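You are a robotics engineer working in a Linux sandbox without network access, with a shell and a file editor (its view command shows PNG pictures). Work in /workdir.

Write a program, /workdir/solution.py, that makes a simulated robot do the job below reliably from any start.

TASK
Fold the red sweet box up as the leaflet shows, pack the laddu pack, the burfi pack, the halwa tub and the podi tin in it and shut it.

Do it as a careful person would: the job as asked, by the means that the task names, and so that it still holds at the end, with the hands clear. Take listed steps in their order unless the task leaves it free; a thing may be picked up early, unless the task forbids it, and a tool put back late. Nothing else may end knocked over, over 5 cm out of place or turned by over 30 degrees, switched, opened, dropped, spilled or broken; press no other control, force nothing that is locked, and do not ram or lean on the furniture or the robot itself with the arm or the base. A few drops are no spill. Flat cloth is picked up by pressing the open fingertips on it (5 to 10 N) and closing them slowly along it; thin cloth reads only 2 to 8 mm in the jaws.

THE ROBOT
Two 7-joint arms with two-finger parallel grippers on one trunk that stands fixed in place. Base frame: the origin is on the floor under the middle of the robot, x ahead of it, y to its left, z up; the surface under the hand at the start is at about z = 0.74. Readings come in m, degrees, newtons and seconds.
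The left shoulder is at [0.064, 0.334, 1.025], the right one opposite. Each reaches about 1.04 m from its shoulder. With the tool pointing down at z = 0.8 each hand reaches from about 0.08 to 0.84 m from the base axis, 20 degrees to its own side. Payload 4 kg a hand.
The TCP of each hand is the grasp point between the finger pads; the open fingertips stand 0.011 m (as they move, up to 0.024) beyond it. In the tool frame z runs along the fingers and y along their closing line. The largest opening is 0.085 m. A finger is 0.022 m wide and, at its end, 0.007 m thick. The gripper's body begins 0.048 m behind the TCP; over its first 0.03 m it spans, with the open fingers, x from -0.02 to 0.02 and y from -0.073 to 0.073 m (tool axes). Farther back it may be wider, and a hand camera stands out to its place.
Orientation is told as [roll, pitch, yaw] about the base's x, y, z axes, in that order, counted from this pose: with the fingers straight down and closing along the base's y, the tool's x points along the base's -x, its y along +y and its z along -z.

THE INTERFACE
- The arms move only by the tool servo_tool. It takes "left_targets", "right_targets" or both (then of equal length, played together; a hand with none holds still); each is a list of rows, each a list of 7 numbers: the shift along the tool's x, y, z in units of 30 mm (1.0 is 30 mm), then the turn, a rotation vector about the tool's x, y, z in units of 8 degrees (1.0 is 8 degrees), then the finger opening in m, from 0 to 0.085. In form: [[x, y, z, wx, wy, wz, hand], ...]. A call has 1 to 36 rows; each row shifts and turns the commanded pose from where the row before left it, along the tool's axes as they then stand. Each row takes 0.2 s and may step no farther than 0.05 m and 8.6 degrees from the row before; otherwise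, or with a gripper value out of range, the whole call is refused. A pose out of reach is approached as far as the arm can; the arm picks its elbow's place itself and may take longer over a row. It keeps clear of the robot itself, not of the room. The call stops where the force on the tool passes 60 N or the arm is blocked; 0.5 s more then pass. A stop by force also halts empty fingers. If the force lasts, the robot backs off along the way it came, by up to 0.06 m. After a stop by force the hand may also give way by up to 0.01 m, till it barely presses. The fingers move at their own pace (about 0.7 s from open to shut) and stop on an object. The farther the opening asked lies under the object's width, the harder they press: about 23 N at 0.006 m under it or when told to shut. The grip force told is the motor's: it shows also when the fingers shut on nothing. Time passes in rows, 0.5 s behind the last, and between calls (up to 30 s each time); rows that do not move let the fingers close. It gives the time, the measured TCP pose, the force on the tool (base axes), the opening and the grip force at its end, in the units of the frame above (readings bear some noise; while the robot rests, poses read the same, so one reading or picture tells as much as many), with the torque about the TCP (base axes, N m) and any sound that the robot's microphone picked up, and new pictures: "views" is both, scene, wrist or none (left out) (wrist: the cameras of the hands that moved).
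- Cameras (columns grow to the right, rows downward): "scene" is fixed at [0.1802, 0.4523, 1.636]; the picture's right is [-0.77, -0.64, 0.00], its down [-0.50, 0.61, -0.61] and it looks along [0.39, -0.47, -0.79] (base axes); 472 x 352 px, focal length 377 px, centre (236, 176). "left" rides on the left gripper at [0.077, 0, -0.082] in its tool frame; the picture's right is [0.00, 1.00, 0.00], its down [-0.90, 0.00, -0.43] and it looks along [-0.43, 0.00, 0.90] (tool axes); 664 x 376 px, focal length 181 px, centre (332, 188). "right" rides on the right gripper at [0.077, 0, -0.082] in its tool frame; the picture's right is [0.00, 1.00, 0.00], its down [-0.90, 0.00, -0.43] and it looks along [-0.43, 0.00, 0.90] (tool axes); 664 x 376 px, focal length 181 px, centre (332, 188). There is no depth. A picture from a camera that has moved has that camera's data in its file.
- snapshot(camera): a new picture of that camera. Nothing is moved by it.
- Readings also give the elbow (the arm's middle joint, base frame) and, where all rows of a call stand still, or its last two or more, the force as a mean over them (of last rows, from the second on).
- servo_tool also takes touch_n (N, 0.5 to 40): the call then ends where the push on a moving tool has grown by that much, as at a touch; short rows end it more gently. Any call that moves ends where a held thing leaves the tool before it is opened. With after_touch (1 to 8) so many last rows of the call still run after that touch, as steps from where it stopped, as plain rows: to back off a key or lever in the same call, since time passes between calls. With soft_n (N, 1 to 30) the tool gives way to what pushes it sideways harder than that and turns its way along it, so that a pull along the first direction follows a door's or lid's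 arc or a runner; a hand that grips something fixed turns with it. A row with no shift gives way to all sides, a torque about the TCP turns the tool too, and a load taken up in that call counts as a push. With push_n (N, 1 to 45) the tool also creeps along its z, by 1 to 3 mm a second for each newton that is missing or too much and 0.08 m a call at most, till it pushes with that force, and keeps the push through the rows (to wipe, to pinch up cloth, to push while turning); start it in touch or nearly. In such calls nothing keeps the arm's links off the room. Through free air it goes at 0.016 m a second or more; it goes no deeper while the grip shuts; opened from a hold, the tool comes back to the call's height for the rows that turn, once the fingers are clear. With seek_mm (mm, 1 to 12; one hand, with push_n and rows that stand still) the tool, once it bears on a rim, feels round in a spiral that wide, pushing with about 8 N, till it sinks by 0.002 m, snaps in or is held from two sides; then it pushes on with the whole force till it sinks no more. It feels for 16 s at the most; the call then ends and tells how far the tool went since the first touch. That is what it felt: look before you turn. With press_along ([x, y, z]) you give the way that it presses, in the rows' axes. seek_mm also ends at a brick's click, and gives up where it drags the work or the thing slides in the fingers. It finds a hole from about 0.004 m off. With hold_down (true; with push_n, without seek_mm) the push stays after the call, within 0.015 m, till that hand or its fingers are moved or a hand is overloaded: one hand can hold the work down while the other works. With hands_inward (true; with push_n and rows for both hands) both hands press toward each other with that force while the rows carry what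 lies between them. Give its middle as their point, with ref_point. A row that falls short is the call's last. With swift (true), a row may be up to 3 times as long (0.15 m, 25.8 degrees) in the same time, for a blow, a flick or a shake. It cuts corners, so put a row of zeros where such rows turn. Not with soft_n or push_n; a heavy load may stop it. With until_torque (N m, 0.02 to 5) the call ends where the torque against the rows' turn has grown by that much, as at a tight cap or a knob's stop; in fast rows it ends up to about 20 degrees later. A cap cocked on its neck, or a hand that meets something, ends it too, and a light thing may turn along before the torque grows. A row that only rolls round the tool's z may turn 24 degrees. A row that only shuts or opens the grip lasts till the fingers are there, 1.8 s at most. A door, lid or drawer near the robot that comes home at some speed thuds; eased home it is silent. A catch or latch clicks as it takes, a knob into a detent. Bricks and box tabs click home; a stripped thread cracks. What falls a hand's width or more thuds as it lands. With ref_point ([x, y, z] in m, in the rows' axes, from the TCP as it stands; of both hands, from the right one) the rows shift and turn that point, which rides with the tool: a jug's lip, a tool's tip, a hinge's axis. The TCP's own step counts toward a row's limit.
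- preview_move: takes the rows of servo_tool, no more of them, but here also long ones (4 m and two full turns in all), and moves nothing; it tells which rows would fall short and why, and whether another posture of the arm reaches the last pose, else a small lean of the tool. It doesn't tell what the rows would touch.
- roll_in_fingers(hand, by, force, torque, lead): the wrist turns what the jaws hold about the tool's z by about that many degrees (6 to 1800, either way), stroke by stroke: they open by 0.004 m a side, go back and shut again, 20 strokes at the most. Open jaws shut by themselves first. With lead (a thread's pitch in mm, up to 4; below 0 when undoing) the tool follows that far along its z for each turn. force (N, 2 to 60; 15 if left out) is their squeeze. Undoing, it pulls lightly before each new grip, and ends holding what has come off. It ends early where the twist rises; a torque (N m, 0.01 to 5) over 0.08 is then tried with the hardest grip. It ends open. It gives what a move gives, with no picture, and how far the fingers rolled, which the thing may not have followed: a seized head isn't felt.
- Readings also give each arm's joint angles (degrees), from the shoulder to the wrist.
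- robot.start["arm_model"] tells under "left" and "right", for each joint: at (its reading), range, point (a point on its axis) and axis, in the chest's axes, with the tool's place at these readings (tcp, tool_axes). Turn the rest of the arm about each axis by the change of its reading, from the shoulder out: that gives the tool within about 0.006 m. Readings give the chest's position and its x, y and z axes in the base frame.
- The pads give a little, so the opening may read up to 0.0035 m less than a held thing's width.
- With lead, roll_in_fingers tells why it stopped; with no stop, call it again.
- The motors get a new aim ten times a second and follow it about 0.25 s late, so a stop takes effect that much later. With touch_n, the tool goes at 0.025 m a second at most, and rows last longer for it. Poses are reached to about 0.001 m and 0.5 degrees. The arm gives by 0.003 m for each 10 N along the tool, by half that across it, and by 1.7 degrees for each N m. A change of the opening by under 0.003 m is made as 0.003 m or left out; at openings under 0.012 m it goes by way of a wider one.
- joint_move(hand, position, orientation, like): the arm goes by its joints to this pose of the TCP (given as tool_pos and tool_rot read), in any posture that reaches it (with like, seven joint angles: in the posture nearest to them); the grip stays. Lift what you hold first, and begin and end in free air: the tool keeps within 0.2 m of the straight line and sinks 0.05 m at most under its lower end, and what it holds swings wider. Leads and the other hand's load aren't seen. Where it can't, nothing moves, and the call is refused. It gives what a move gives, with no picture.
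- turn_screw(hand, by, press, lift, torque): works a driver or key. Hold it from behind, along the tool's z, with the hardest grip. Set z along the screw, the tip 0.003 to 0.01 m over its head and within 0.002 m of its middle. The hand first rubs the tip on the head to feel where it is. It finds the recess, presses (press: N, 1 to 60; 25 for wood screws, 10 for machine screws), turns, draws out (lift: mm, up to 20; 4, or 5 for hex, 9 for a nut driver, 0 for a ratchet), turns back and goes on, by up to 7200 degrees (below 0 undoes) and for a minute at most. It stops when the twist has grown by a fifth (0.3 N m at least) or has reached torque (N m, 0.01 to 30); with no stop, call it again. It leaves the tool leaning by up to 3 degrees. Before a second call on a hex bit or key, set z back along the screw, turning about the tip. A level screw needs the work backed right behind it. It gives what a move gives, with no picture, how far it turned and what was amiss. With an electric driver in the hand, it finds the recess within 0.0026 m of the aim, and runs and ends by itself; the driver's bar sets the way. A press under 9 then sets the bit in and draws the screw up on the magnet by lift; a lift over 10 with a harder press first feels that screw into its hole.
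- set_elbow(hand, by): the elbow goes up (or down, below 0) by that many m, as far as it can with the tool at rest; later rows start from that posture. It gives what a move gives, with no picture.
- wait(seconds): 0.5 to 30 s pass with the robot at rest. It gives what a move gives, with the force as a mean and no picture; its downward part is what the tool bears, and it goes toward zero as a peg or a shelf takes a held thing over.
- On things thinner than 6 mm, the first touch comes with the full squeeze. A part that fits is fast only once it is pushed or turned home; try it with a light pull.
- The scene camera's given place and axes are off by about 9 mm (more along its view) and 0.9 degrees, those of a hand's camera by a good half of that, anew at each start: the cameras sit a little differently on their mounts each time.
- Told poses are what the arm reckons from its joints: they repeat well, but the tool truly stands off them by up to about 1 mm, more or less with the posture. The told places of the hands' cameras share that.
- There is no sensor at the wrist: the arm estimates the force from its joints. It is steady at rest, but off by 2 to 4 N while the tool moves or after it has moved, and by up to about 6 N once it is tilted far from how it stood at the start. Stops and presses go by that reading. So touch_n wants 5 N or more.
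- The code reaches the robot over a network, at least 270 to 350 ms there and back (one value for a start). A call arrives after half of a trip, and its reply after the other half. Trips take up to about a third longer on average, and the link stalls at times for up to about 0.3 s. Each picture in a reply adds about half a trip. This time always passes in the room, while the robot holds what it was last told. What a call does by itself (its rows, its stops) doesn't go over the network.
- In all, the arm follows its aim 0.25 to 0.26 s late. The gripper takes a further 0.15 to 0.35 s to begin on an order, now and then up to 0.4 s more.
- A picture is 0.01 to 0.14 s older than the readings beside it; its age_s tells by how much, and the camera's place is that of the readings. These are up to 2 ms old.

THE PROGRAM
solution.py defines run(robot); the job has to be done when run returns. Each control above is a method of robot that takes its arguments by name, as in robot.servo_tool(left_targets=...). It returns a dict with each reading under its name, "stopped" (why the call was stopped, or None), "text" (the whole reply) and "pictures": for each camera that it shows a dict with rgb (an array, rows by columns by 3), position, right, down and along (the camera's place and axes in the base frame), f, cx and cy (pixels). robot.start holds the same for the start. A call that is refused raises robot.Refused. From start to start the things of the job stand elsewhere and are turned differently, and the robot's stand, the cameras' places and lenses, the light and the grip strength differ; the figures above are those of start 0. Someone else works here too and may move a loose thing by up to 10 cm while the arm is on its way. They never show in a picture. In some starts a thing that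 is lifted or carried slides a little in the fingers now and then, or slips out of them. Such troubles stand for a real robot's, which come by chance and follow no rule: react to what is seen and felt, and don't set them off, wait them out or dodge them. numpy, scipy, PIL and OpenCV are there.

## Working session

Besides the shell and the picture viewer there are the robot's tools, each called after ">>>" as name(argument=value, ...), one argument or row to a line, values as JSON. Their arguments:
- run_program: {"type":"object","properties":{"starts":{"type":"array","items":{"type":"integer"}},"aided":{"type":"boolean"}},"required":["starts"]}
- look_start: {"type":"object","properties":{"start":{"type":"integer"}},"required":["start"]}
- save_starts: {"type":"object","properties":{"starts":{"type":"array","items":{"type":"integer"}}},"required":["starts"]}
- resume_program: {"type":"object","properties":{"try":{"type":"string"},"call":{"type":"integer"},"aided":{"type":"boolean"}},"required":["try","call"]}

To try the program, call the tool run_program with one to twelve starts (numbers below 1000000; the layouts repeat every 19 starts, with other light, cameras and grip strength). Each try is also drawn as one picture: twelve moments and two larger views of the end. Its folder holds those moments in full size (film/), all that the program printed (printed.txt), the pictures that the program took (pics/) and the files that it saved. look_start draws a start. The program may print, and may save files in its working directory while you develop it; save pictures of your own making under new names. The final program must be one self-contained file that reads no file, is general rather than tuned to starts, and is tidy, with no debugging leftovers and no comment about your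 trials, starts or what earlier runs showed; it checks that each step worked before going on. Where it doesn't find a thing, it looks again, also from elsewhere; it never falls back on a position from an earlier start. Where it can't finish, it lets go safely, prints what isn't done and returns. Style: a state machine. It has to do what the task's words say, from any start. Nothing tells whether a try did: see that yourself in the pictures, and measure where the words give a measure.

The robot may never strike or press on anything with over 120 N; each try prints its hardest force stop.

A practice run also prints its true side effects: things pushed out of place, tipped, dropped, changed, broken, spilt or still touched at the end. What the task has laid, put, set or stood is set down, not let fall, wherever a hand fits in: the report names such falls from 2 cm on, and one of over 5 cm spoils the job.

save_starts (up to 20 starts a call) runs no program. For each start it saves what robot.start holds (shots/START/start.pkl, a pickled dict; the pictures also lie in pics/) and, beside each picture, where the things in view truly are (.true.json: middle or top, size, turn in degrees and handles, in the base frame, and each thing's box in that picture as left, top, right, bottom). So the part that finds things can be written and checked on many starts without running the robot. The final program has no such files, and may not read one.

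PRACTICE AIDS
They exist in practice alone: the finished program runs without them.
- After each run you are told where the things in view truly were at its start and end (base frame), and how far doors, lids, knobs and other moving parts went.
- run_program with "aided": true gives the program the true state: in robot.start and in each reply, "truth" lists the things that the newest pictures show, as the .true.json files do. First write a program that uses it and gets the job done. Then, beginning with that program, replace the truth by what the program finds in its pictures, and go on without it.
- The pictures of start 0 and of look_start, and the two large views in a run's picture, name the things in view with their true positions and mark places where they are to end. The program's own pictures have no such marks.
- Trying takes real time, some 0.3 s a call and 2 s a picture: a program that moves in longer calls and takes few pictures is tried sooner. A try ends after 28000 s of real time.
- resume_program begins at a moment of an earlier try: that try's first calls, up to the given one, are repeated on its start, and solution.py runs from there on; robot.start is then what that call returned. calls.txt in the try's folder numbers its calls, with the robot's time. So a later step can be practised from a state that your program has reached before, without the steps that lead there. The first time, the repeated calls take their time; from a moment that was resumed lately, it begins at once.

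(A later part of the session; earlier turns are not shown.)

View /workdir/work/s.png

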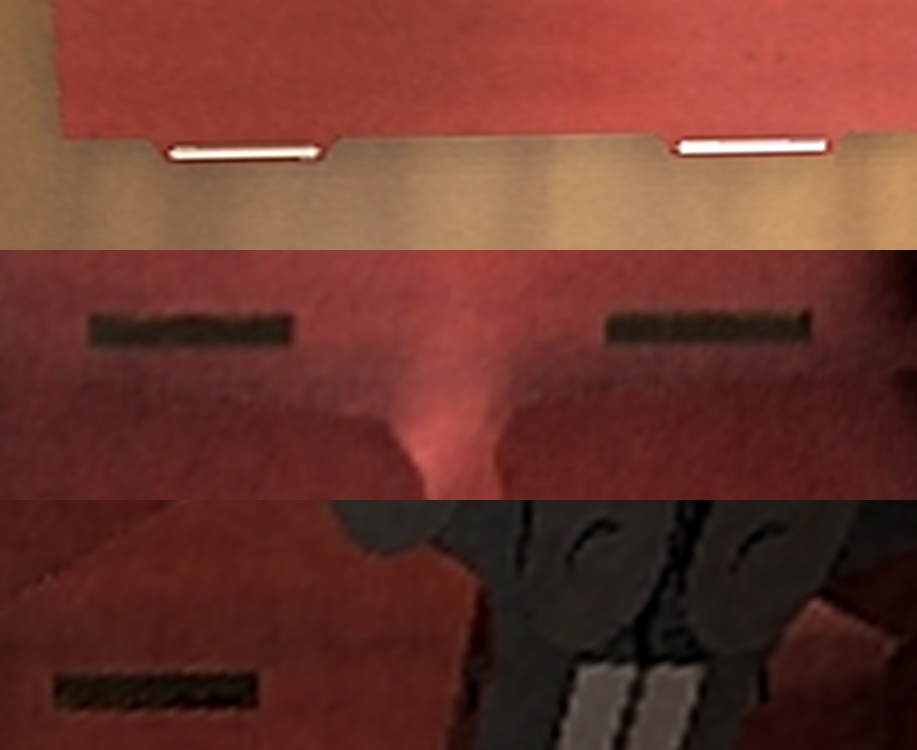

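```bash
cd /workdir; ls; ls src work runs | head -100; cat src/core.py
```

```text
pics
runs
shots
solution.py
src
start0
work
runs:
002_start12
003_start2
004_start2
005_start2
006_start2
007_start2
008_start2
009_start2
010_start2
011_start12
012_start1
013_start1
014_start2
015_start2
016_start2
017_start2
018_start2
019_start2
020_start2
021_start2
022_start2
023_start2
024_start2
025_start2
026_start2
027_start2
028_start2
029_start2
030_start2
031_start2
032_start2
033_start2
034_start2
035_start2
036_start2
037_start2
038_start2

src:
core.py
dbg.py
model.py
old
st.py
t10.py
t11.py
t12.py
t5.py
t6.py
t7.py
t8.py
t9.py

work:
close.png
g1.py
g2.py
g3.py
geo.py
grip.py
leaf.png
lefts.png
maps.png
ov.py
r1.png
s.png
scenes.png
sheet.py
vis.py
import math
import re
from collections import namedtuple

import cv2
import numpy as np
from scipy.optimize import least_squares
from scipy.spatial.transform import Rotation

X, Y, Z = np.eye(3)
TOOL_DOWN = np.diag([-1.0, 1.0, -1.0])
HANDS = ("left", "right")
SIDE = {"left": 1, "right": -1}
SHOULDER_X, SHOULDER_Y, WRIST_TO_TCP = 62.0, 332.0, 309.0
OPEN = 85.0


def vec(*values):
    return np.array(values, float)


def sind(angle):
    return np.sin(np.radians(angle))


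def cosd(angle):
    return np.cos(np.radians(angle))


def wrap(angle):
    return (angle + 180.0) % 360.0 - 180.0


def turn(rotvec_deg):
    return Rotation.from_rotvec(np.asarray(rotvec_deg, float), degrees=True).as_matrix()


def tip_reach(opening):
    """How far the fingertips stand beyond the TCP at this opening."""
    link = 57.15
    swing = sind(-5.85) + opening / 2 / link
    return 24.0 - link * (cosd(5.85) - math.sqrt(1 - swing * swing))


def attitude_matrix(attitude):
    """Tool axes for (yaw, lean of the wrist toward +x, lean toward +y), in degrees."""
    yaw, lean_x, lean_y = attitude
    return turn((-lean_y, lean_x, 0)) @ turn(Z * yaw) @ TOOL_DOWN


def matrix_attitude(axes):
    up = -axes[:, 2]
    side = math.hypot(up[0], up[1])
    lean = up[:2] * math.degrees(math.atan2(side, up[2])) / max(side, 1e-9)
    flat = turn((-lean[1], lean[0], 0)).T @ axes @ TOOL_DOWN
    return vec(math.degrees(math.atan2(flat[1, 0], flat[0, 0])), *lean)


class Frame:
    """An upright frame on the table: origin in base mm, yaw in degrees."""

    def __init__(self, x, y, z, yaw):
        self.origin, self.yaw = vec(x, y, z), yaw
        self.axes = turn(Z * yaw)

    def to_base(self, points):
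        return np.asarray(points, float) @ self.axes.T + self.origin

    def to_local(self, points):
        return (np.asarray(points, float) - self.origin) @ self.axes

    def attitude(self, attitude):
        return vec(attitude[0] + self.yaw, *(self.axes[:2, :2] @ np.asarray(attitude[1:], float)))

    def way(self, tip=None, attitude=None, opening=None, speed=None):
        return Way(None if tip is None else self.to_base(tip),
                   None if attitude is None else self.attitude(attitude), opening, speed)


# A waypoint of the point between the fingertips; None keeps the value before. Speed is in mm a row.
Way = namedtuple("Way", "tip attitude opening speed", defaults=(None,) * 4)
STILL = Way()


class Chain:
    """The joints of one arm."""

    def __init__(self, start, hand):
        model = start["arm_model"][hand]
        self.side, self.rest = SIDE[hand], vec(*model["at"])
        self.points = 1000 * (np.array(model["point"]) + start["chest position"])
        self.axes = np.array(model["axis"])
        self.place = 1000 * (vec(*model["tcp"]) + start["chest position"])
        self.tool = np.array(model["tool_axes"]).T

    def forward(self, joints):
        place, tool = self.place, self.tool
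        for point, axis, angle in zip(self.points[::-1], self.axes[::-1], (joints - self.rest)[::-1]):
            swing = turn(axis * angle)
            place, tool = swing @ (place - point) + point, swing @ tool
        return place, tool

    def posture(self, place, attitude):
        """The joint angles for this pose of the TCP with the elbow upright."""
        axes = attitude_matrix(attitude)
        wrist = place - axes[:, 2] * WRIST_TO_TCP
        bearing = math.degrees(math.atan2(wrist[1] - self.side * SHOULDER_Y, wrist[0] - SHOULDER_X))

        def misses(free):
            at, tool = self.forward(np.insert(free, 2, 0.0))
            return np.append(at - place, 200 * (tool - axes))

        seed = [-self.side * bearing, 30, 100, 0, 50, self.side * (180 + bearing - attitude[0])]
        bounds = [-180, -30, 0, -360, 0, -720], [180, 126, 180, 360, 180, 720]
        return wrap(np.insert(least_squares(misses, seed, bounds=bounds).x, 2, 0.0))


class Arms:
    """Turns waypoints into servo rows and keeps track of each hand's commanded pose."""

    ROW_SHIFT, ROW_TURN, MAX_ROWS = 47.0, 8.3, 36

    def __init__(self, robot):
        self.robot = robot
        self.reading = dict(robot.start)
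        self.chains = {hand: Chain(robot.start, hand) for hand in HANDS}
        self.aim = {}
        for hand in HANDS:
            self.resync(hand, opening=min(OPEN, self.gap(hand)))

    def note(self, reply):
        self.reading.update(reply)

    def gap(self, hand):
        return 1000 * self.reading[hand + "_opening"]

    def force(self, hand):
        return vec(*self.reading[hand + "_ft_force"])

    def pose(self, hand):
        axes = Rotation.from_euler("xyz", self.reading[hand + "_tool_rot"], degrees=True).as_matrix()
        return 1000 * vec(*self.reading[hand + "_tool_pos"]), axes @ TOOL_DOWN

    def tip(self, hand):
        place, axes = self.pose(hand)
        return place + axes[:, 2] * tip_reach(min(OPEN, self.gap(hand)))

    def resync(self, hand, opening=None):
        """Takes the measured pose as the commanded one."""
        place, axes = self.pose(hand)
        opening = self.aim[hand].opening if opening is None else opening
        self.aim[hand] = Way(place + axes[:, 2] * tip_reach(opening), matrix_attitude(axes), opening)

    def _steps(self, paths):
        """Cuts the hands' paths into waypoints, one for each row, that run together."""
        now = {hand: self.aim[hand] for hand in paths}
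        steps = {hand: [] for hand in paths}
        for i in range(max(map(len, paths.values()))):
            goal, count = {}, 1
            for hand, path in paths.items():
                way, old = path[i] if i < len(path) else STILL, now[hand]
                new = Way(*(a if b is None else np.asarray(b, float) for a, b in zip(old[:3], way)))
                new = goal[hand] = new._replace(attitude=old.attitude + wrap(new.attitude - old.attitude))
                shift = np.linalg.norm(new.tip - old.tip)
                swing = np.linalg.norm(new.attitude - old.attitude)
                grow = abs(tip_reach(new.opening) - tip_reach(old.opening))
                count = max(count, math.ceil(shift / (way.speed or self.ROW_SHIFT)), math.ceil(swing / self.ROW_TURN),
                            math.ceil((shift + grow + 0.42 * swing) / self.ROW_SHIFT))
            for hand in paths:
                for share in np.arange(1, count + 1) / count:
                    steps[hand].append(Way(*(a + (b - a) * share for a, b in zip(now[hand][:3], goal[hand]))))
            now = goal
        return steps

    @staticmethod
    def _rows(start, steps):
        rows = []
        for old, new in zip([start] + steps, steps):
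            axes, new_axes = attitude_matrix(old.attitude), attitude_matrix(new.attitude)
            shift = new.tip - new_axes[:, 2] * tip_reach(new.opening) - old.tip + axes[:, 2] * tip_reach(old.opening)
            swing = Rotation.from_matrix(axes.T @ new_axes).as_rotvec(degrees=True)
            rows.append([*map(float, axes.T @ shift / 30), *map(float, swing / 8), float(new.opening) / 1000])
        return rows

    def move(self, left=None, right=None, **options):
        """Plays the paths. Returns why the motion was stopped or fell short, or None."""
        steps = self._steps({hand: path for hand, path in zip(HANDS, (left, right)) if path})
        for first in range(0, len(next(iter(steps.values()))), self.MAX_ROWS):
            part = {hand: ways[first:first + self.MAX_ROWS] for hand, ways in steps.items()}
            rows = {hand + "_targets": self._rows(self.aim[hand], ways) for hand, ways in part.items()}
            self.note(self.robot.servo_tool(**rows, **options))
            trouble = self.reading["stopped"] or ("out of reach" if "out of reach" in self.reading["text"] else None)
            row = re.search(r"stopped in row (\d+)", self.reading["text"])
            for hand, ways in part.items():
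                self.aim[hand] = ways[min(int(row[1]), len(ways)) - 1 if row else -1]
                if trouble or "push_n" in options:
                    self.resync(hand)
            if trouble:
                return trouble
        return None

    def go(self, hand, *path, **options):
        return self.move(**{hand: path}, **options)

    def reach(self, hand, *path):
        """Follows a path that ends in free air, and corrects the hand's pose there. Tells whether it arrived."""
        trouble = self.go(hand, *path)
        goal = Way(*(next((way[i] for way in path[::-1] if way[i] is not None), self.aim[hand][i]) for i in range(3)))
        for _ in range(3):
            if trouble and "reach" not in trouble and "left the tool" not in trouble:
                return False
            aimed = self.aim[hand]
            self.resync(hand)
            if (np.linalg.norm(self.aim[hand].tip - goal.tip) < 1.3
                    and np.linalg.norm(wrap(self.aim[hand].attitude - goal.attitude)) < 1.0):
                self.aim[hand] = aimed
                return True
            trouble = self.go(hand, goal, STILL)
        return False

    def touch(self, hand, shift, newtons=6):
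        """Feels along the shift. Returns where the fingertips met something, or None."""
        stopped = self.go(hand, Way(self.aim[hand].tip + shift), touch_n=newtons)
        return self.tip(hand) if stopped else None

    def press(self, hand, newtons, *path, keep=False):
        """Presses straight down with this force, along the path if there is one."""
        down = attitude_matrix(self.aim[hand].attitude).T @ -Z
        options = dict(hold_down=True) if keep else {}
        return self.go(hand, *(path or (STILL,) * 3), push_n=newtons, press_along=list(map(float, down)), **options)

    def wait(self, seconds):
        self.note(self.robot.wait(seconds=seconds))

    def travel(self, hand, way):
        """Goes by the joints to a pose in free air, where the elbow then stands upright."""
        axes = attitude_matrix(way.attitude)
        place = way.tip - axes[:, 2] * tip_reach(self.aim[hand].opening)
        angles = Rotation.from_matrix(axes @ TOOL_DOWN).as_euler("xyz", degrees=True)
        self.note(self.robot.joint_move(hand=hand, position=(place / 1000).tolist(), orientation=angles.tolist(),
                                        like=self.chains[hand].posture(place, way.attitude).tolist()))
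        self.resync(hand)
        return self.reach(hand, way)
```

```bash
cd /workdir; cat src/model.py src/dbg.py src/st.py src/t10.py src/t12.py
```

```text
# ---------------------------------------------------------------- the box
# Box frame: origin under the middle of the base, u toward the lid, v to the left. All sizes in mm.
CARD = 2.8
# A panel's outline in the flat blank, the panel that it hangs on, a point of their crease and the way out from it.
Panel = namedtuple("Panel", "outline parent crease out")


def _panels():
    def whole(half):
        return [*half, *((u, -v) for u, v in half[::-1])]

    panels = {
        "base": Panel(whole([(-59, 98.5), (59, 98.5)]), None, None, None),
        "front": Panel(whole([(-59, 95.5), (-114, 95.5), (-114, 10.5), (-107, 7), (-104, 0)]), "base", (-59, 0), (-1, 0)),
        "back": Panel(whole([(59, 95.5), (114, 95.5)]), "base", (59, 0), (1, 0)),
        "lid": Panel(whole([(114, 87), (228, 87)]), "back", (114, 0), (1, 0)),
        "tuck": Panel(whole([(228, 84), (256, 84), (268, 78), (276, 64)]), "lid", (228, 0), (1, 0)),
    }
    for hand, side in SIDE.items():
        def add(name, outline, parent, crease):
            panels[f"{hand} {name}"] = Panel([(u, side * v) for u, v in outline], parent, (0, side * crease), (0, side))

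        ear = [(62, 95), (111, 95), (109, 128), (98, 149), (67, 149), (62, 144)]
        add("front ear", [(-u, v) for u, v in ear], "front", 95)
        add("back ear", ear, "back", 95)
        add("outer", [(-60, 98.5), (60, 98.5), (60, 153.5), (-60, 153.5)], "base", 98.5)
        add("top", [(-57, 153.5), (57, 153.5), (57, 160), (-57, 160)], f"{hand} outer", 153.5)
        add("inner", [(-57, 160), (57, 160), (54, 211), (-54, 211)], f"{hand} top", 160)
        add("wing", [(116, 87), (226, 87), (210, 133), (168, 133), (146, 123), (124, 106)], "lid", 87)
    return panels


PANELS = _panels()


def placements(angles):
    """For each panel the rotation and shift that take a point of the flat blank to its folded place."""
    placed = {}
    for name, panel in PANELS.items():
        if panel.parent is None:
            placed[name] = np.eye(3), np.zeros(3)
            continue
        fold = turn(np.cross(vec(*panel.out, 0), Z) * angles.get(name, 0.0))
        crease = vec(*panel.crease, CARD / 2)
        axes, shift = placed[panel.parent]
        placed[name] = axes @ fold, axes @ (crease - fold @ crease) + shift
    return placed


# ---------------------------------------------------------------- development aids
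np.set_printoptions(precision=1, suppress=True, linewidth=200)


class Dev(Arms):
    def __init__(s, robot):
        s.ang = {}; s.things = {}; s.n = 0
        super().__init__(robot)
        s.note(robot.start); s.n = 0
        if 'red sweet box' not in s.things: s.snap('scene', 'left', 'right')
        s.F = s.true_frame()

    def note(s, r):
        super().note(r); s.n += 1
        for t in r.get('truth') or []:
            s.things[t['name']] = t
            if 'now' in t: s.ang[t['name'][14:]] = t['now']
        extra = [l for l in r['text'].split('\n') if not l.startswith(('clock', 'left_', 'right_', 'chest', 'left joints', 'right joints', 'stops so far', 'taken', 'hardest press')) and 'as much as was asked' not in l and 'touch' not in l[:60] and 'left the tool' not in l]
        extra = [l for l in extra if not l.startswith('hardest')]
        if extra: print(f'   !{s.n}', ' | '.join(extra)[:220])

    def true_frame(s):
        b = s.things['red sweet box']
        return Frame(b['centre'][0] * 1000, b['centre'][1] * 1000, 740, wrap(b['yaw'] + 90))

    def show(s, tag, h):
        F = s.F
        print(f"#{s.n} {tag} {h[0]} tip", F.to_local(s.tip(h)), 'aim', F.to_local(s.aim[h].tip), 'F', s.force(h) @ F.axes, 'g %.1f' % s.gap(h)); s.kin(h)

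    def joints(s, tag):
        print(tag, [s.reading[h + '_joint angles'] for h in HANDS])

    def snap(s, *cams):
        for c in cams: s.note(s.robot.snapshot(camera=c))

    def look(s, tag, *cams, reframe=False):
        s.ang = {}
        s.snap(*cams)
        short = lambda n: ''.join(w[0] for w in n.split()).upper() if n != 'lid' else 'lid'
        b = s.things['red sweet box']
        print(f'#{s.n}', tag, 'box', s.F.to_local(np.array(b['centre']) * 1000), 'yaw %.0f' % wrap(b['yaw'] + 90 - s.F.yaw), 'tilt', b['tilt'], ' '.join(f'{short(k)}={v:.0f}' for k, v in sorted(s.ang.items()) if abs(v) > 0.5))
        if reframe: s.F = s.true_frame()

    def tab(s, h):
        o, t, i = (s.ang.get(f'{h} {n}', np.nan) for n in ('outer wall', 'wall top', 'inner wall'))
        print(f'      tab v {98.5 + 55 * cosd(o) + 6.5 * cosd(o + t) + 54 * cosd(o + t + i):.1f}', o, t, i)

    def W(s, *a, **k): return s.F.way(*a, **k)

    def hold(s, h, at, att, n=40, above=90, ease=0.0):
        s.reach(h, s.W((*at, above), att, 0), s.W((*at, 14))); s.kin(h)
        s.touch(h, -Z * 16)
        side = s.F.axes @ vec(*att[1:], 0) * ease * n / 1000
        s.press(h, n, STILL, STILL, STILL, Way(s.aim[h].tip + side, speed=2), STILL, STILL, keep=True)
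        s.show('hold', h)

    def release(s, h, up=100):
        s.reach(h, Way(s.aim[h].tip + Z * 25, speed=12), Way(s.aim[h].tip + Z * up))

    def drag(s, h, target, at=(10, 0), att=(180, 0, 0), n=12, speed=15):
        s.reach(h, s.W((*at, 90), att, OPEN), s.W((*at, 12)))
        s.touch(h, -Z * 20)
        s.press(h, n)
        for i in range(4):
            z = s.aim[h].tip[2] - 740
            if not s.press(h, n, target.way((*at, z), att, speed=speed), STILL): break
        s.release(h)
        s.F = target; s.look(f'dragged {n} {speed}', h, reframe=True)

    def swivel(s, h):
        place, axes = s.pose(h)
        S = vec(SHOULDER_X, SIDE[h] * SHOULDER_Y, 1025); W = place - axes[:, 2] * 309; E = 1000 * vec(*s.reading[h + '_elbow'])
        d = (W - S) / np.linalg.norm(W - S); side = np.cross(Z, d); side /= np.linalg.norm(side)
        return math.degrees(math.atan2((E - S) @ side, (E - S) @ np.cross(d, side))) * SIDE[h]

    def kin(s, h):
        j = s.reading[h + '_joint angles']; a = s.swivel(h); e = s.reading[h + '_elbow']
        if (abs(a) > 15 and h == 'left') or j[3] > 140 or abs(j[6]) > 165 or abs(j[4]) > 165 or abs(j[5]) > 110 or e[1] > 0.47: print(f'   KIN {h} swivel {a:.0f}', e, j)

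    def elbow(s, h):
        a = s.swivel(h)
        if abs(a) > 8:
            s.note(s.robot.set_elbow(hand=h, by=0.25)); s.resync(h)
        print(f'   elbow {h} {a:.0f} -> {s.swivel(h):.0f}', s.reading[h + '_elbow'], s.reading[h + '_joint angles'])

    def slide(s, goal, pts=((-15, 70), (-15, -70)), pre=3.0, speed=15, gain=1.25):
        F = s.F; atts = ((270, 0, 0), (90, 0, 0)); z = {}
        target = Frame(*(F.origin + (goal.origin - F.origin) * gain), F.yaw + (goal.yaw - F.yaw) * gain)
        s.move(*[[s.W((*p, 100), a, 0), s.W((*p, 10))] for p, a in zip(pts, atts)])
        for h in HANDS: z[h] = s.touch(h, -Z * 16)[2] - 740
        s.move(*[[s.W((*p, z[h] - pre), a), STILL] for h, p, a in zip(HANDS, pts, atts)])
        for h in HANDS: s.show('pressed', h)
        s.move(*[[target.way((*p, z[h] - pre), a, speed=speed), STILL] for h, p, a in zip(HANDS, pts, atts)])
        for _ in range(2):
            if not s.move(*[[target.way((*p, 100), a), STILL] for p, a in zip(pts, atts)]): break
        s.F = goal
        s.look(f'slid {pre} {speed}', 'left', reframe=True)

    def park(s, h, att, opening=0, u=-40, v=200, z=180):
        if s.F.to_local(s.aim[h].tip)[2] < 100: s.release(h)
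        s.travel(h, s.W((u, SIDE[h] * v, z), att, opening))

def at(F, point, att, x=0.0, y=0.0, opening=None, speed=None):
    """The waypoint that puts the spot (x, y) of the fingertips' plane at this point of the frame."""
    return F.way(vec(*point) - attitude_matrix(att) @ vec(x, y, 0), att, opening, speed)

def spot(A, h, x=0.0, y=0.0):
    return A.F.to_local(A.tip(h) + A.pose(h)[1] @ vec(x, y, 0))

def arc(centre, out, r, a):
    return vec(*centre) + vec(*out, 0) * r * cosd(a) + Z * r * sind(a)

def find_edge(A, h, edge, out, att, x, y, opening):
    F = A.F
    start = vec(*edge, 0) + vec(*out, 0) * 8
    A.reach(h, at(F, start + Z * 60, att, x, y, opening), at(F, start + Z * 8, att, x, y))
    A.touch(h, -Z * 14, 5)
    start[2] = spot(A, h, x, y)[2] + 0.3
    A.reach(h, at(F, start, att, x, y))
    A.touch(h, F.axes @ vec(*out, 0) * -16, 5)
    A.show('edge', h); print('   spot', spot(A, h, x, y))
    return spot(A, h, x, y)

def back_wall(A):
    F = A.F; h = 'left'; U = (1, 0)
    A.hold('right', (-42, 0), (360, 0, -25), 30)
    att = (270, 5, 0)
    p = find_edge(A, h, (276, 20), U, att, 0, 42.5, OPEN)
    hinge = p - X * 217
    path = [at(F, arc(hinge, U, 217, a) - X * 4.5, att, 0, 42.5, speed=2 if a == 0 else None) for a in (0, 1, 2, 4, 7, 10, 14, 18, 22)]
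    H = hinge + vec(53.8, 0, 11.4)
    path += [at(F, arc(H, U, 162, a) - vec(pre, 0, low), att, 0, 42.5) for a, pre, low in ((31, 4, 0), (36, 4, 0), (41, 4, 1), (46, 3, 3), (51, 2, 7), (56, 0, 12), (64, 0, 17), (72, 0, 20))]
    A.go(h, *path, STILL); A.show('lift', h); A.look('', h)
    tip = F.to_local(A.aim[h].tip)
    A.go(h, A.W(tip, (270, 0, 0)), A.W(opening=0), STILL, STILL, STILL); A.show('grip', h); A.look('', h, 'scene')
    def pull(bw, lid): return A.W(arc(arc((59, 20, 1.4), U, 55, bw), U, 114, lid) + Z * 13, speed=10)
    A.go(h, pull(20, 90), pull(40, 92), pull(60, 96), pull(80, 105), STILL); A.show('pull', h); A.look('', h, 'scene')
    A.wait(2)
    A.go(h, pull(60, 96), pull(45, 88), A.W(opening=60), STILL, STILL, STILL, STILL); A.show('open', h)
    A.reach(h, A.W((120, 20, 230)), A.W((190, 25, 200), (180, 30, 8), 0)); A.look('free', h, 'scene')
    att = (180, 30, 8)
    A.go(h, at(F, (160, 25, 120), att, -11), at(F, (112, 25, 70), att, -11, speed=15), at(F, (112, 25, 20), att, -11, speed=15), STILL); A.show('down', h); A.look('', h, 'scene')
    def push(a, r=44): return at(F, arc((59, 25, 1.4), U, r, a) + vec(sind(a), 0, -cosd(a)) * 1.4, att, -11, speed=8)
    for aa in ((35, 50, 65), (80, 95), (110, 120), (130, 140), (150,)):
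        A.go(h, *[push(a) for a in aa], STILL); A.show(f'over {aa}', h); A.look('', h, 'scene')
    A.wait(6)
    att = (180, 40, 8)
    A.go(h, push(130), push(110), push(90), STILL); A.show('back', h); A.look('', h, 'scene')
    A.reach(h, at(F, (100, 25, 45), att, -11), at(F, (130, 170, 60), att, -11), at(F, (130, 190, 200), (180, 0, 10))); A.look('free', h, 'scene')
    A.show('holder', 'right')
    A.release('right', 200)
    A.look('free', h, 'scene', 'right')


def front_wall(A, pre=8.0):
    F = A.F; h = 'right'; U = (-1, 0); V = -45
    att = (180, 0, -12)
    A.park(h, att, u=-130, v=120, z=150)
    A.park('left', (360, 0, 30), u=-10, v=120)
    A.hold('left', (15, -5), (360, 0, 30), 40, ease=6)
    p = find_edge(A, h, (-114, V), U, att, 11, 8, 0)
    hinge = p + X * 55; hinge[2] = 1.4
    path = [at(F, arc(hinge, U, 55, a) + X * pre - Z, att, 11, 8, speed=2 if a == 0 else None) for a in (0, 3, 7, 12, 18, 25, 32)]
    A.go(h, *path, STILL); A.show('lift', h); A.look('', h)
    path = [at(F, hinge + vec(-u, 0, z), att, 11, 8, speed=8) for u, z, att in ((36, 32, att), (31, 33, att), (20, 34, (180, 0, -16)), (-1, 37, (180, -3, -20)))]
    att = (180, -5, -22)
    def push(a, r=44): return at(F, arc(hinge, U, r, a) + vec(-sind(a), 0, -cosd(a)) * 1.4, att, 11, 8, speed=8)
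    A.go(h, *path, *[push(a) for a in (105, 120, 135, 147)], STILL); A.show('over', h); A.look('', h)
    A.wait(6)
    A.go(h, push(130), push(110), push(90), push(70), push(55))
    A.reach(h, A.W((-110, -90, 100)))
    A.look('free', h)

def ear_way(F, side, end, wall, a, att, r=38, z=24):
    out = vec(end * cosd(wall), 0, sind(wall)); n = vec(-end * sind(wall), 0, cosd(wall))
    hinge = vec(end * 59, side * 95, 1.4) + out * z
    d = side * Y * cosd(a) + n * sind(a); m = -side * Y * sind(a) + n * cosd(a)
    R = attitude_matrix(att); sup = 11 * abs(R[:, 0] @ m) + 8 * abs(R[:, 1] @ m)
    return F.way(hinge + d * r - m * (sup + 1.4), att, 0, 12)

def ear(A, h, end, top=140, wall=79):
    F = A.F; side = SIDE[h]; yaw = 180 + 90 * side
    def att(a): return (yaw, 0, side * 15) if end < 0 else (yaw, np.interp(a, (0, 45, 90, 135), (0, -5, -15, -22)), side * np.interp(a, (0, 45, 90, 135), (40, 35, 25, 15)))
    W = lambda a, **k: ear_way(F, side, end, wall, a, att(a), **k)
    first = W(-25)
    A.reach(h, Way(first.tip + F.axes @ vec(0, side * (70 if end > 0 else 0), 70), first.attitude, 0), Way(first.tip + F.axes @ vec(0, side * (45 if end > 0 else 0), 15)), first)
    A.go(h, *[W(a) for a in (*range(-10, 91, 20), *range(105, top, 15), top)], STILL); A.show('ear top', h); A.look('', h)
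    A.wait(5)
    A.go(h, *[W(a) for a in range(top - 20, 45, -20)], W(45))
    A.reach(h, Way(A.aim[h].tip + F.axes @ vec(0, side * 30, 20)), A.W((0, side * 200, 110)))
    A.look('ear free', h)

def side_roll(A, h, pre=6.0):
    F = A.F; s = SIDE[h]; O = (0, s); att = (180, 0, 0); y = s * 8
    A.park(h, att, 0, u=0, v=230, z=110)
    p = find_edge(A, h, (0, s * 212), O, att, 0, y, 0)
    hinge = p - s * Y * 55
    path = [at(F, arc(hinge, O, 55, a) - s * Y * k, att, 0, y, speed=2 if a == 0 else 6) for a, k in ((0, pre), (5, pre), (15, pre), (25, pre), (35, pre), (45, pre), (50, pre))]
    A.go(h, *path, STILL); A.show('lift', h); A.look('', h)
    def back(v, z, g=0, speed=8, lean=-12, u=0): return at(F, (u, s * (v + 8 + g / 2), z), (180, lean, 0), -11, 0, g, speed)
    A.wait(2)
    A.go(h, back(205, 36, lean=0, u=-11), back(224, 25, lean=0, u=-11), back(222, 3, lean=0, u=-11), STILL); A.look('rest', h)
    A.go(h, back(208, 3, lean=0, u=-11), *[back(*(arc((0, 98.5, 1.4), (0, 1), R, c)[1:] - (0, low)), lean=0, u=-11) for c, R, low in ((18, 107, 21), (26, 105, 20), (34, 104, 19), (42, 104, 18), (50, 104, 17))], STILL); A.show('up', h); A.look('', h)
    A.go(h, back(139, 73, lean=-6, u=-8), back(103, 77), back(80, 79), back(62, 77), STILL); A.show('over', h); A.look('', h)
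    A.go(h, back(62, 77, 55, 4), STILL, STILL, STILL); A.show('open', h); A.look('', h)
    A.go(h, back(54, 64, 55, lean=-18, u=8), back(52, 50, 55, lean=-28, u=20), STILL); A.show('down', h); A.look('', h)

def pull_ears(A, h):
    F = A.F; s = SIDE[h]; att = (180 + 90 * s, 0, 0)
    A.release(h, 90)
    A.reach(h, A.W((0, s * 98, 90), att, OPEN), A.W((0, s * 98, 68)))
    A.go(h, A.W((0, s * 98, 48), speed=4), STILL); A.show('ears', h); A.look('', h)
    A.go(h, *[A.W((0, s * 98, z), opening=g) for z, g in ((46, 80), (44, 75), (43, 70), (42, 65), (41, 60), (40, 55))], STILL, STILL, STILL)
    A.show('ears', h); A.look('', h)

def side_pinch(A, h, first, lean=-46, u=34):
    F = A.F; s = SIDE[h]; other = HANDS[s > 0]
    def span(inner, z, g=None, speed=4): return at(F, (u, s * (inner + 100) / 2, z), (180, lean, 0), -11, 0, 100 - inner if g is None else g, speed)
    A.go(h, span(60, 46), STILL, STILL, span(63, 38), STILL); A.show('down', h); A.look('', h); A.joints('')
    if first: pull_ears(A, other)
    A.go(h, span(65, 32), span(78, 20), STILL, STILL); A.show('shut', h); A.look('', h)
    A.go(h, span(90, 14, 0), STILL, STILL, STILL, STILL); A.show('shut', h); A.look('', h); A.joints('')
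    A.go(h, span(90, 12, 12.5), STILL, STILL, span(90, -15, 12.5), STILL); A.show('press', h); heard = 'click' in A.reading['text']; A.look('', h)
    for i in range(4):
        A.go(h, span(90, -15, 0), STILL, STILL, STILL, span(90, -15, 12.5), STILL, STILL, STILL); A.show('cycle', h); heard |= 'click' in A.reading['text']; A.look('', h)
        if heard: break
    assert heard
    A.go(h, span(90, 14, 12.5), STILL); A.show('up', h); A.joints('')
    if first: A.release(other)

def carry(A, h, goal):
    F = A.F
    A.go(h, Way(opening=0), STILL, STILL, STILL)
    tip = F.to_local(A.aim[h].tip); att = A.aim[h].attitude; att = vec(att[0] - F.yaw, *(F.axes[:2, :2].T @ att[1:]))
    A.go(h, goal.way(tip, att, speed=15), STILL); A.F = goal
    A.go(h, Way(opening=25), STILL, STILL, STILL); A.release(h); A.look('carried', h, 'scene', reframe=True)

def run(robot):
    A = Dev(robot)
    A.park('left', (270, 0, 0), u=0, v=120, z=220); A.park('right', (90, 0, 0), u=0, v=150, z=220)
    goal = Frame(465, 185, 740, 0)
    for _ in range(3):
        if np.linalg.norm(A.F.origin - goal.origin) > 12: A.slide(goal)
    front_wall(A)
    A.park('right', (90, 0, -15), v=170, z=120)
    ear(A, 'right', -1); ear(A, 'right', 1)
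    A.release('left', 120); A.park('left', (270, 0, 15), v=170, z=120)
    A.reach('right', A.W((-20, -150, 120), (90, 0, -15)))
    A.hold('right', (-8, -45), (90, 0, -15), 30, ease=6)
    ear(A, 'left', -1); ear(A, 'left', 1)
    side_wall(A, 'left')
    A.release('right', 120); A.look('end', 'left', 'right', 'scene')

def run(robot):
    A = Dev(robot); F = A.F; h = 'right'; s = -1
    A.resync(h, 13.0)
    A.go(h, Way(A.aim[h].tip + Z * 28), STILL); A.resync(h)
    def span(z, g, roll=0):
        att = matrix_attitude(turn(X * s * roll) @ attitude_matrix((180, -46, 0)))
        return at(F, (34, s * (94 + 45 * sind(roll)), z), att, -11, 0, g, 4)
    A.reach(h, span(14, 13)); A.go(h, span(12, 0), STILL, STILL, STILL, span(12, 12), STILL, STILL, STILL, span(-15, 12), STILL); A.show('press', h); A.look('', h, 'scene'); A.tab(h)
    for r0 in (0, 2, 3, 4, 5, 6, 7):
        A.go(h, *[span(-15, 12, r0 + (2 if r0 == 0 else 1) * k / 6) for k in range(1, 7)]); A.show(f'roll {r0}+', h); heard = 'click' in A.reading['text']; A.look('', h); A.tab(h)
        if heard: break
```

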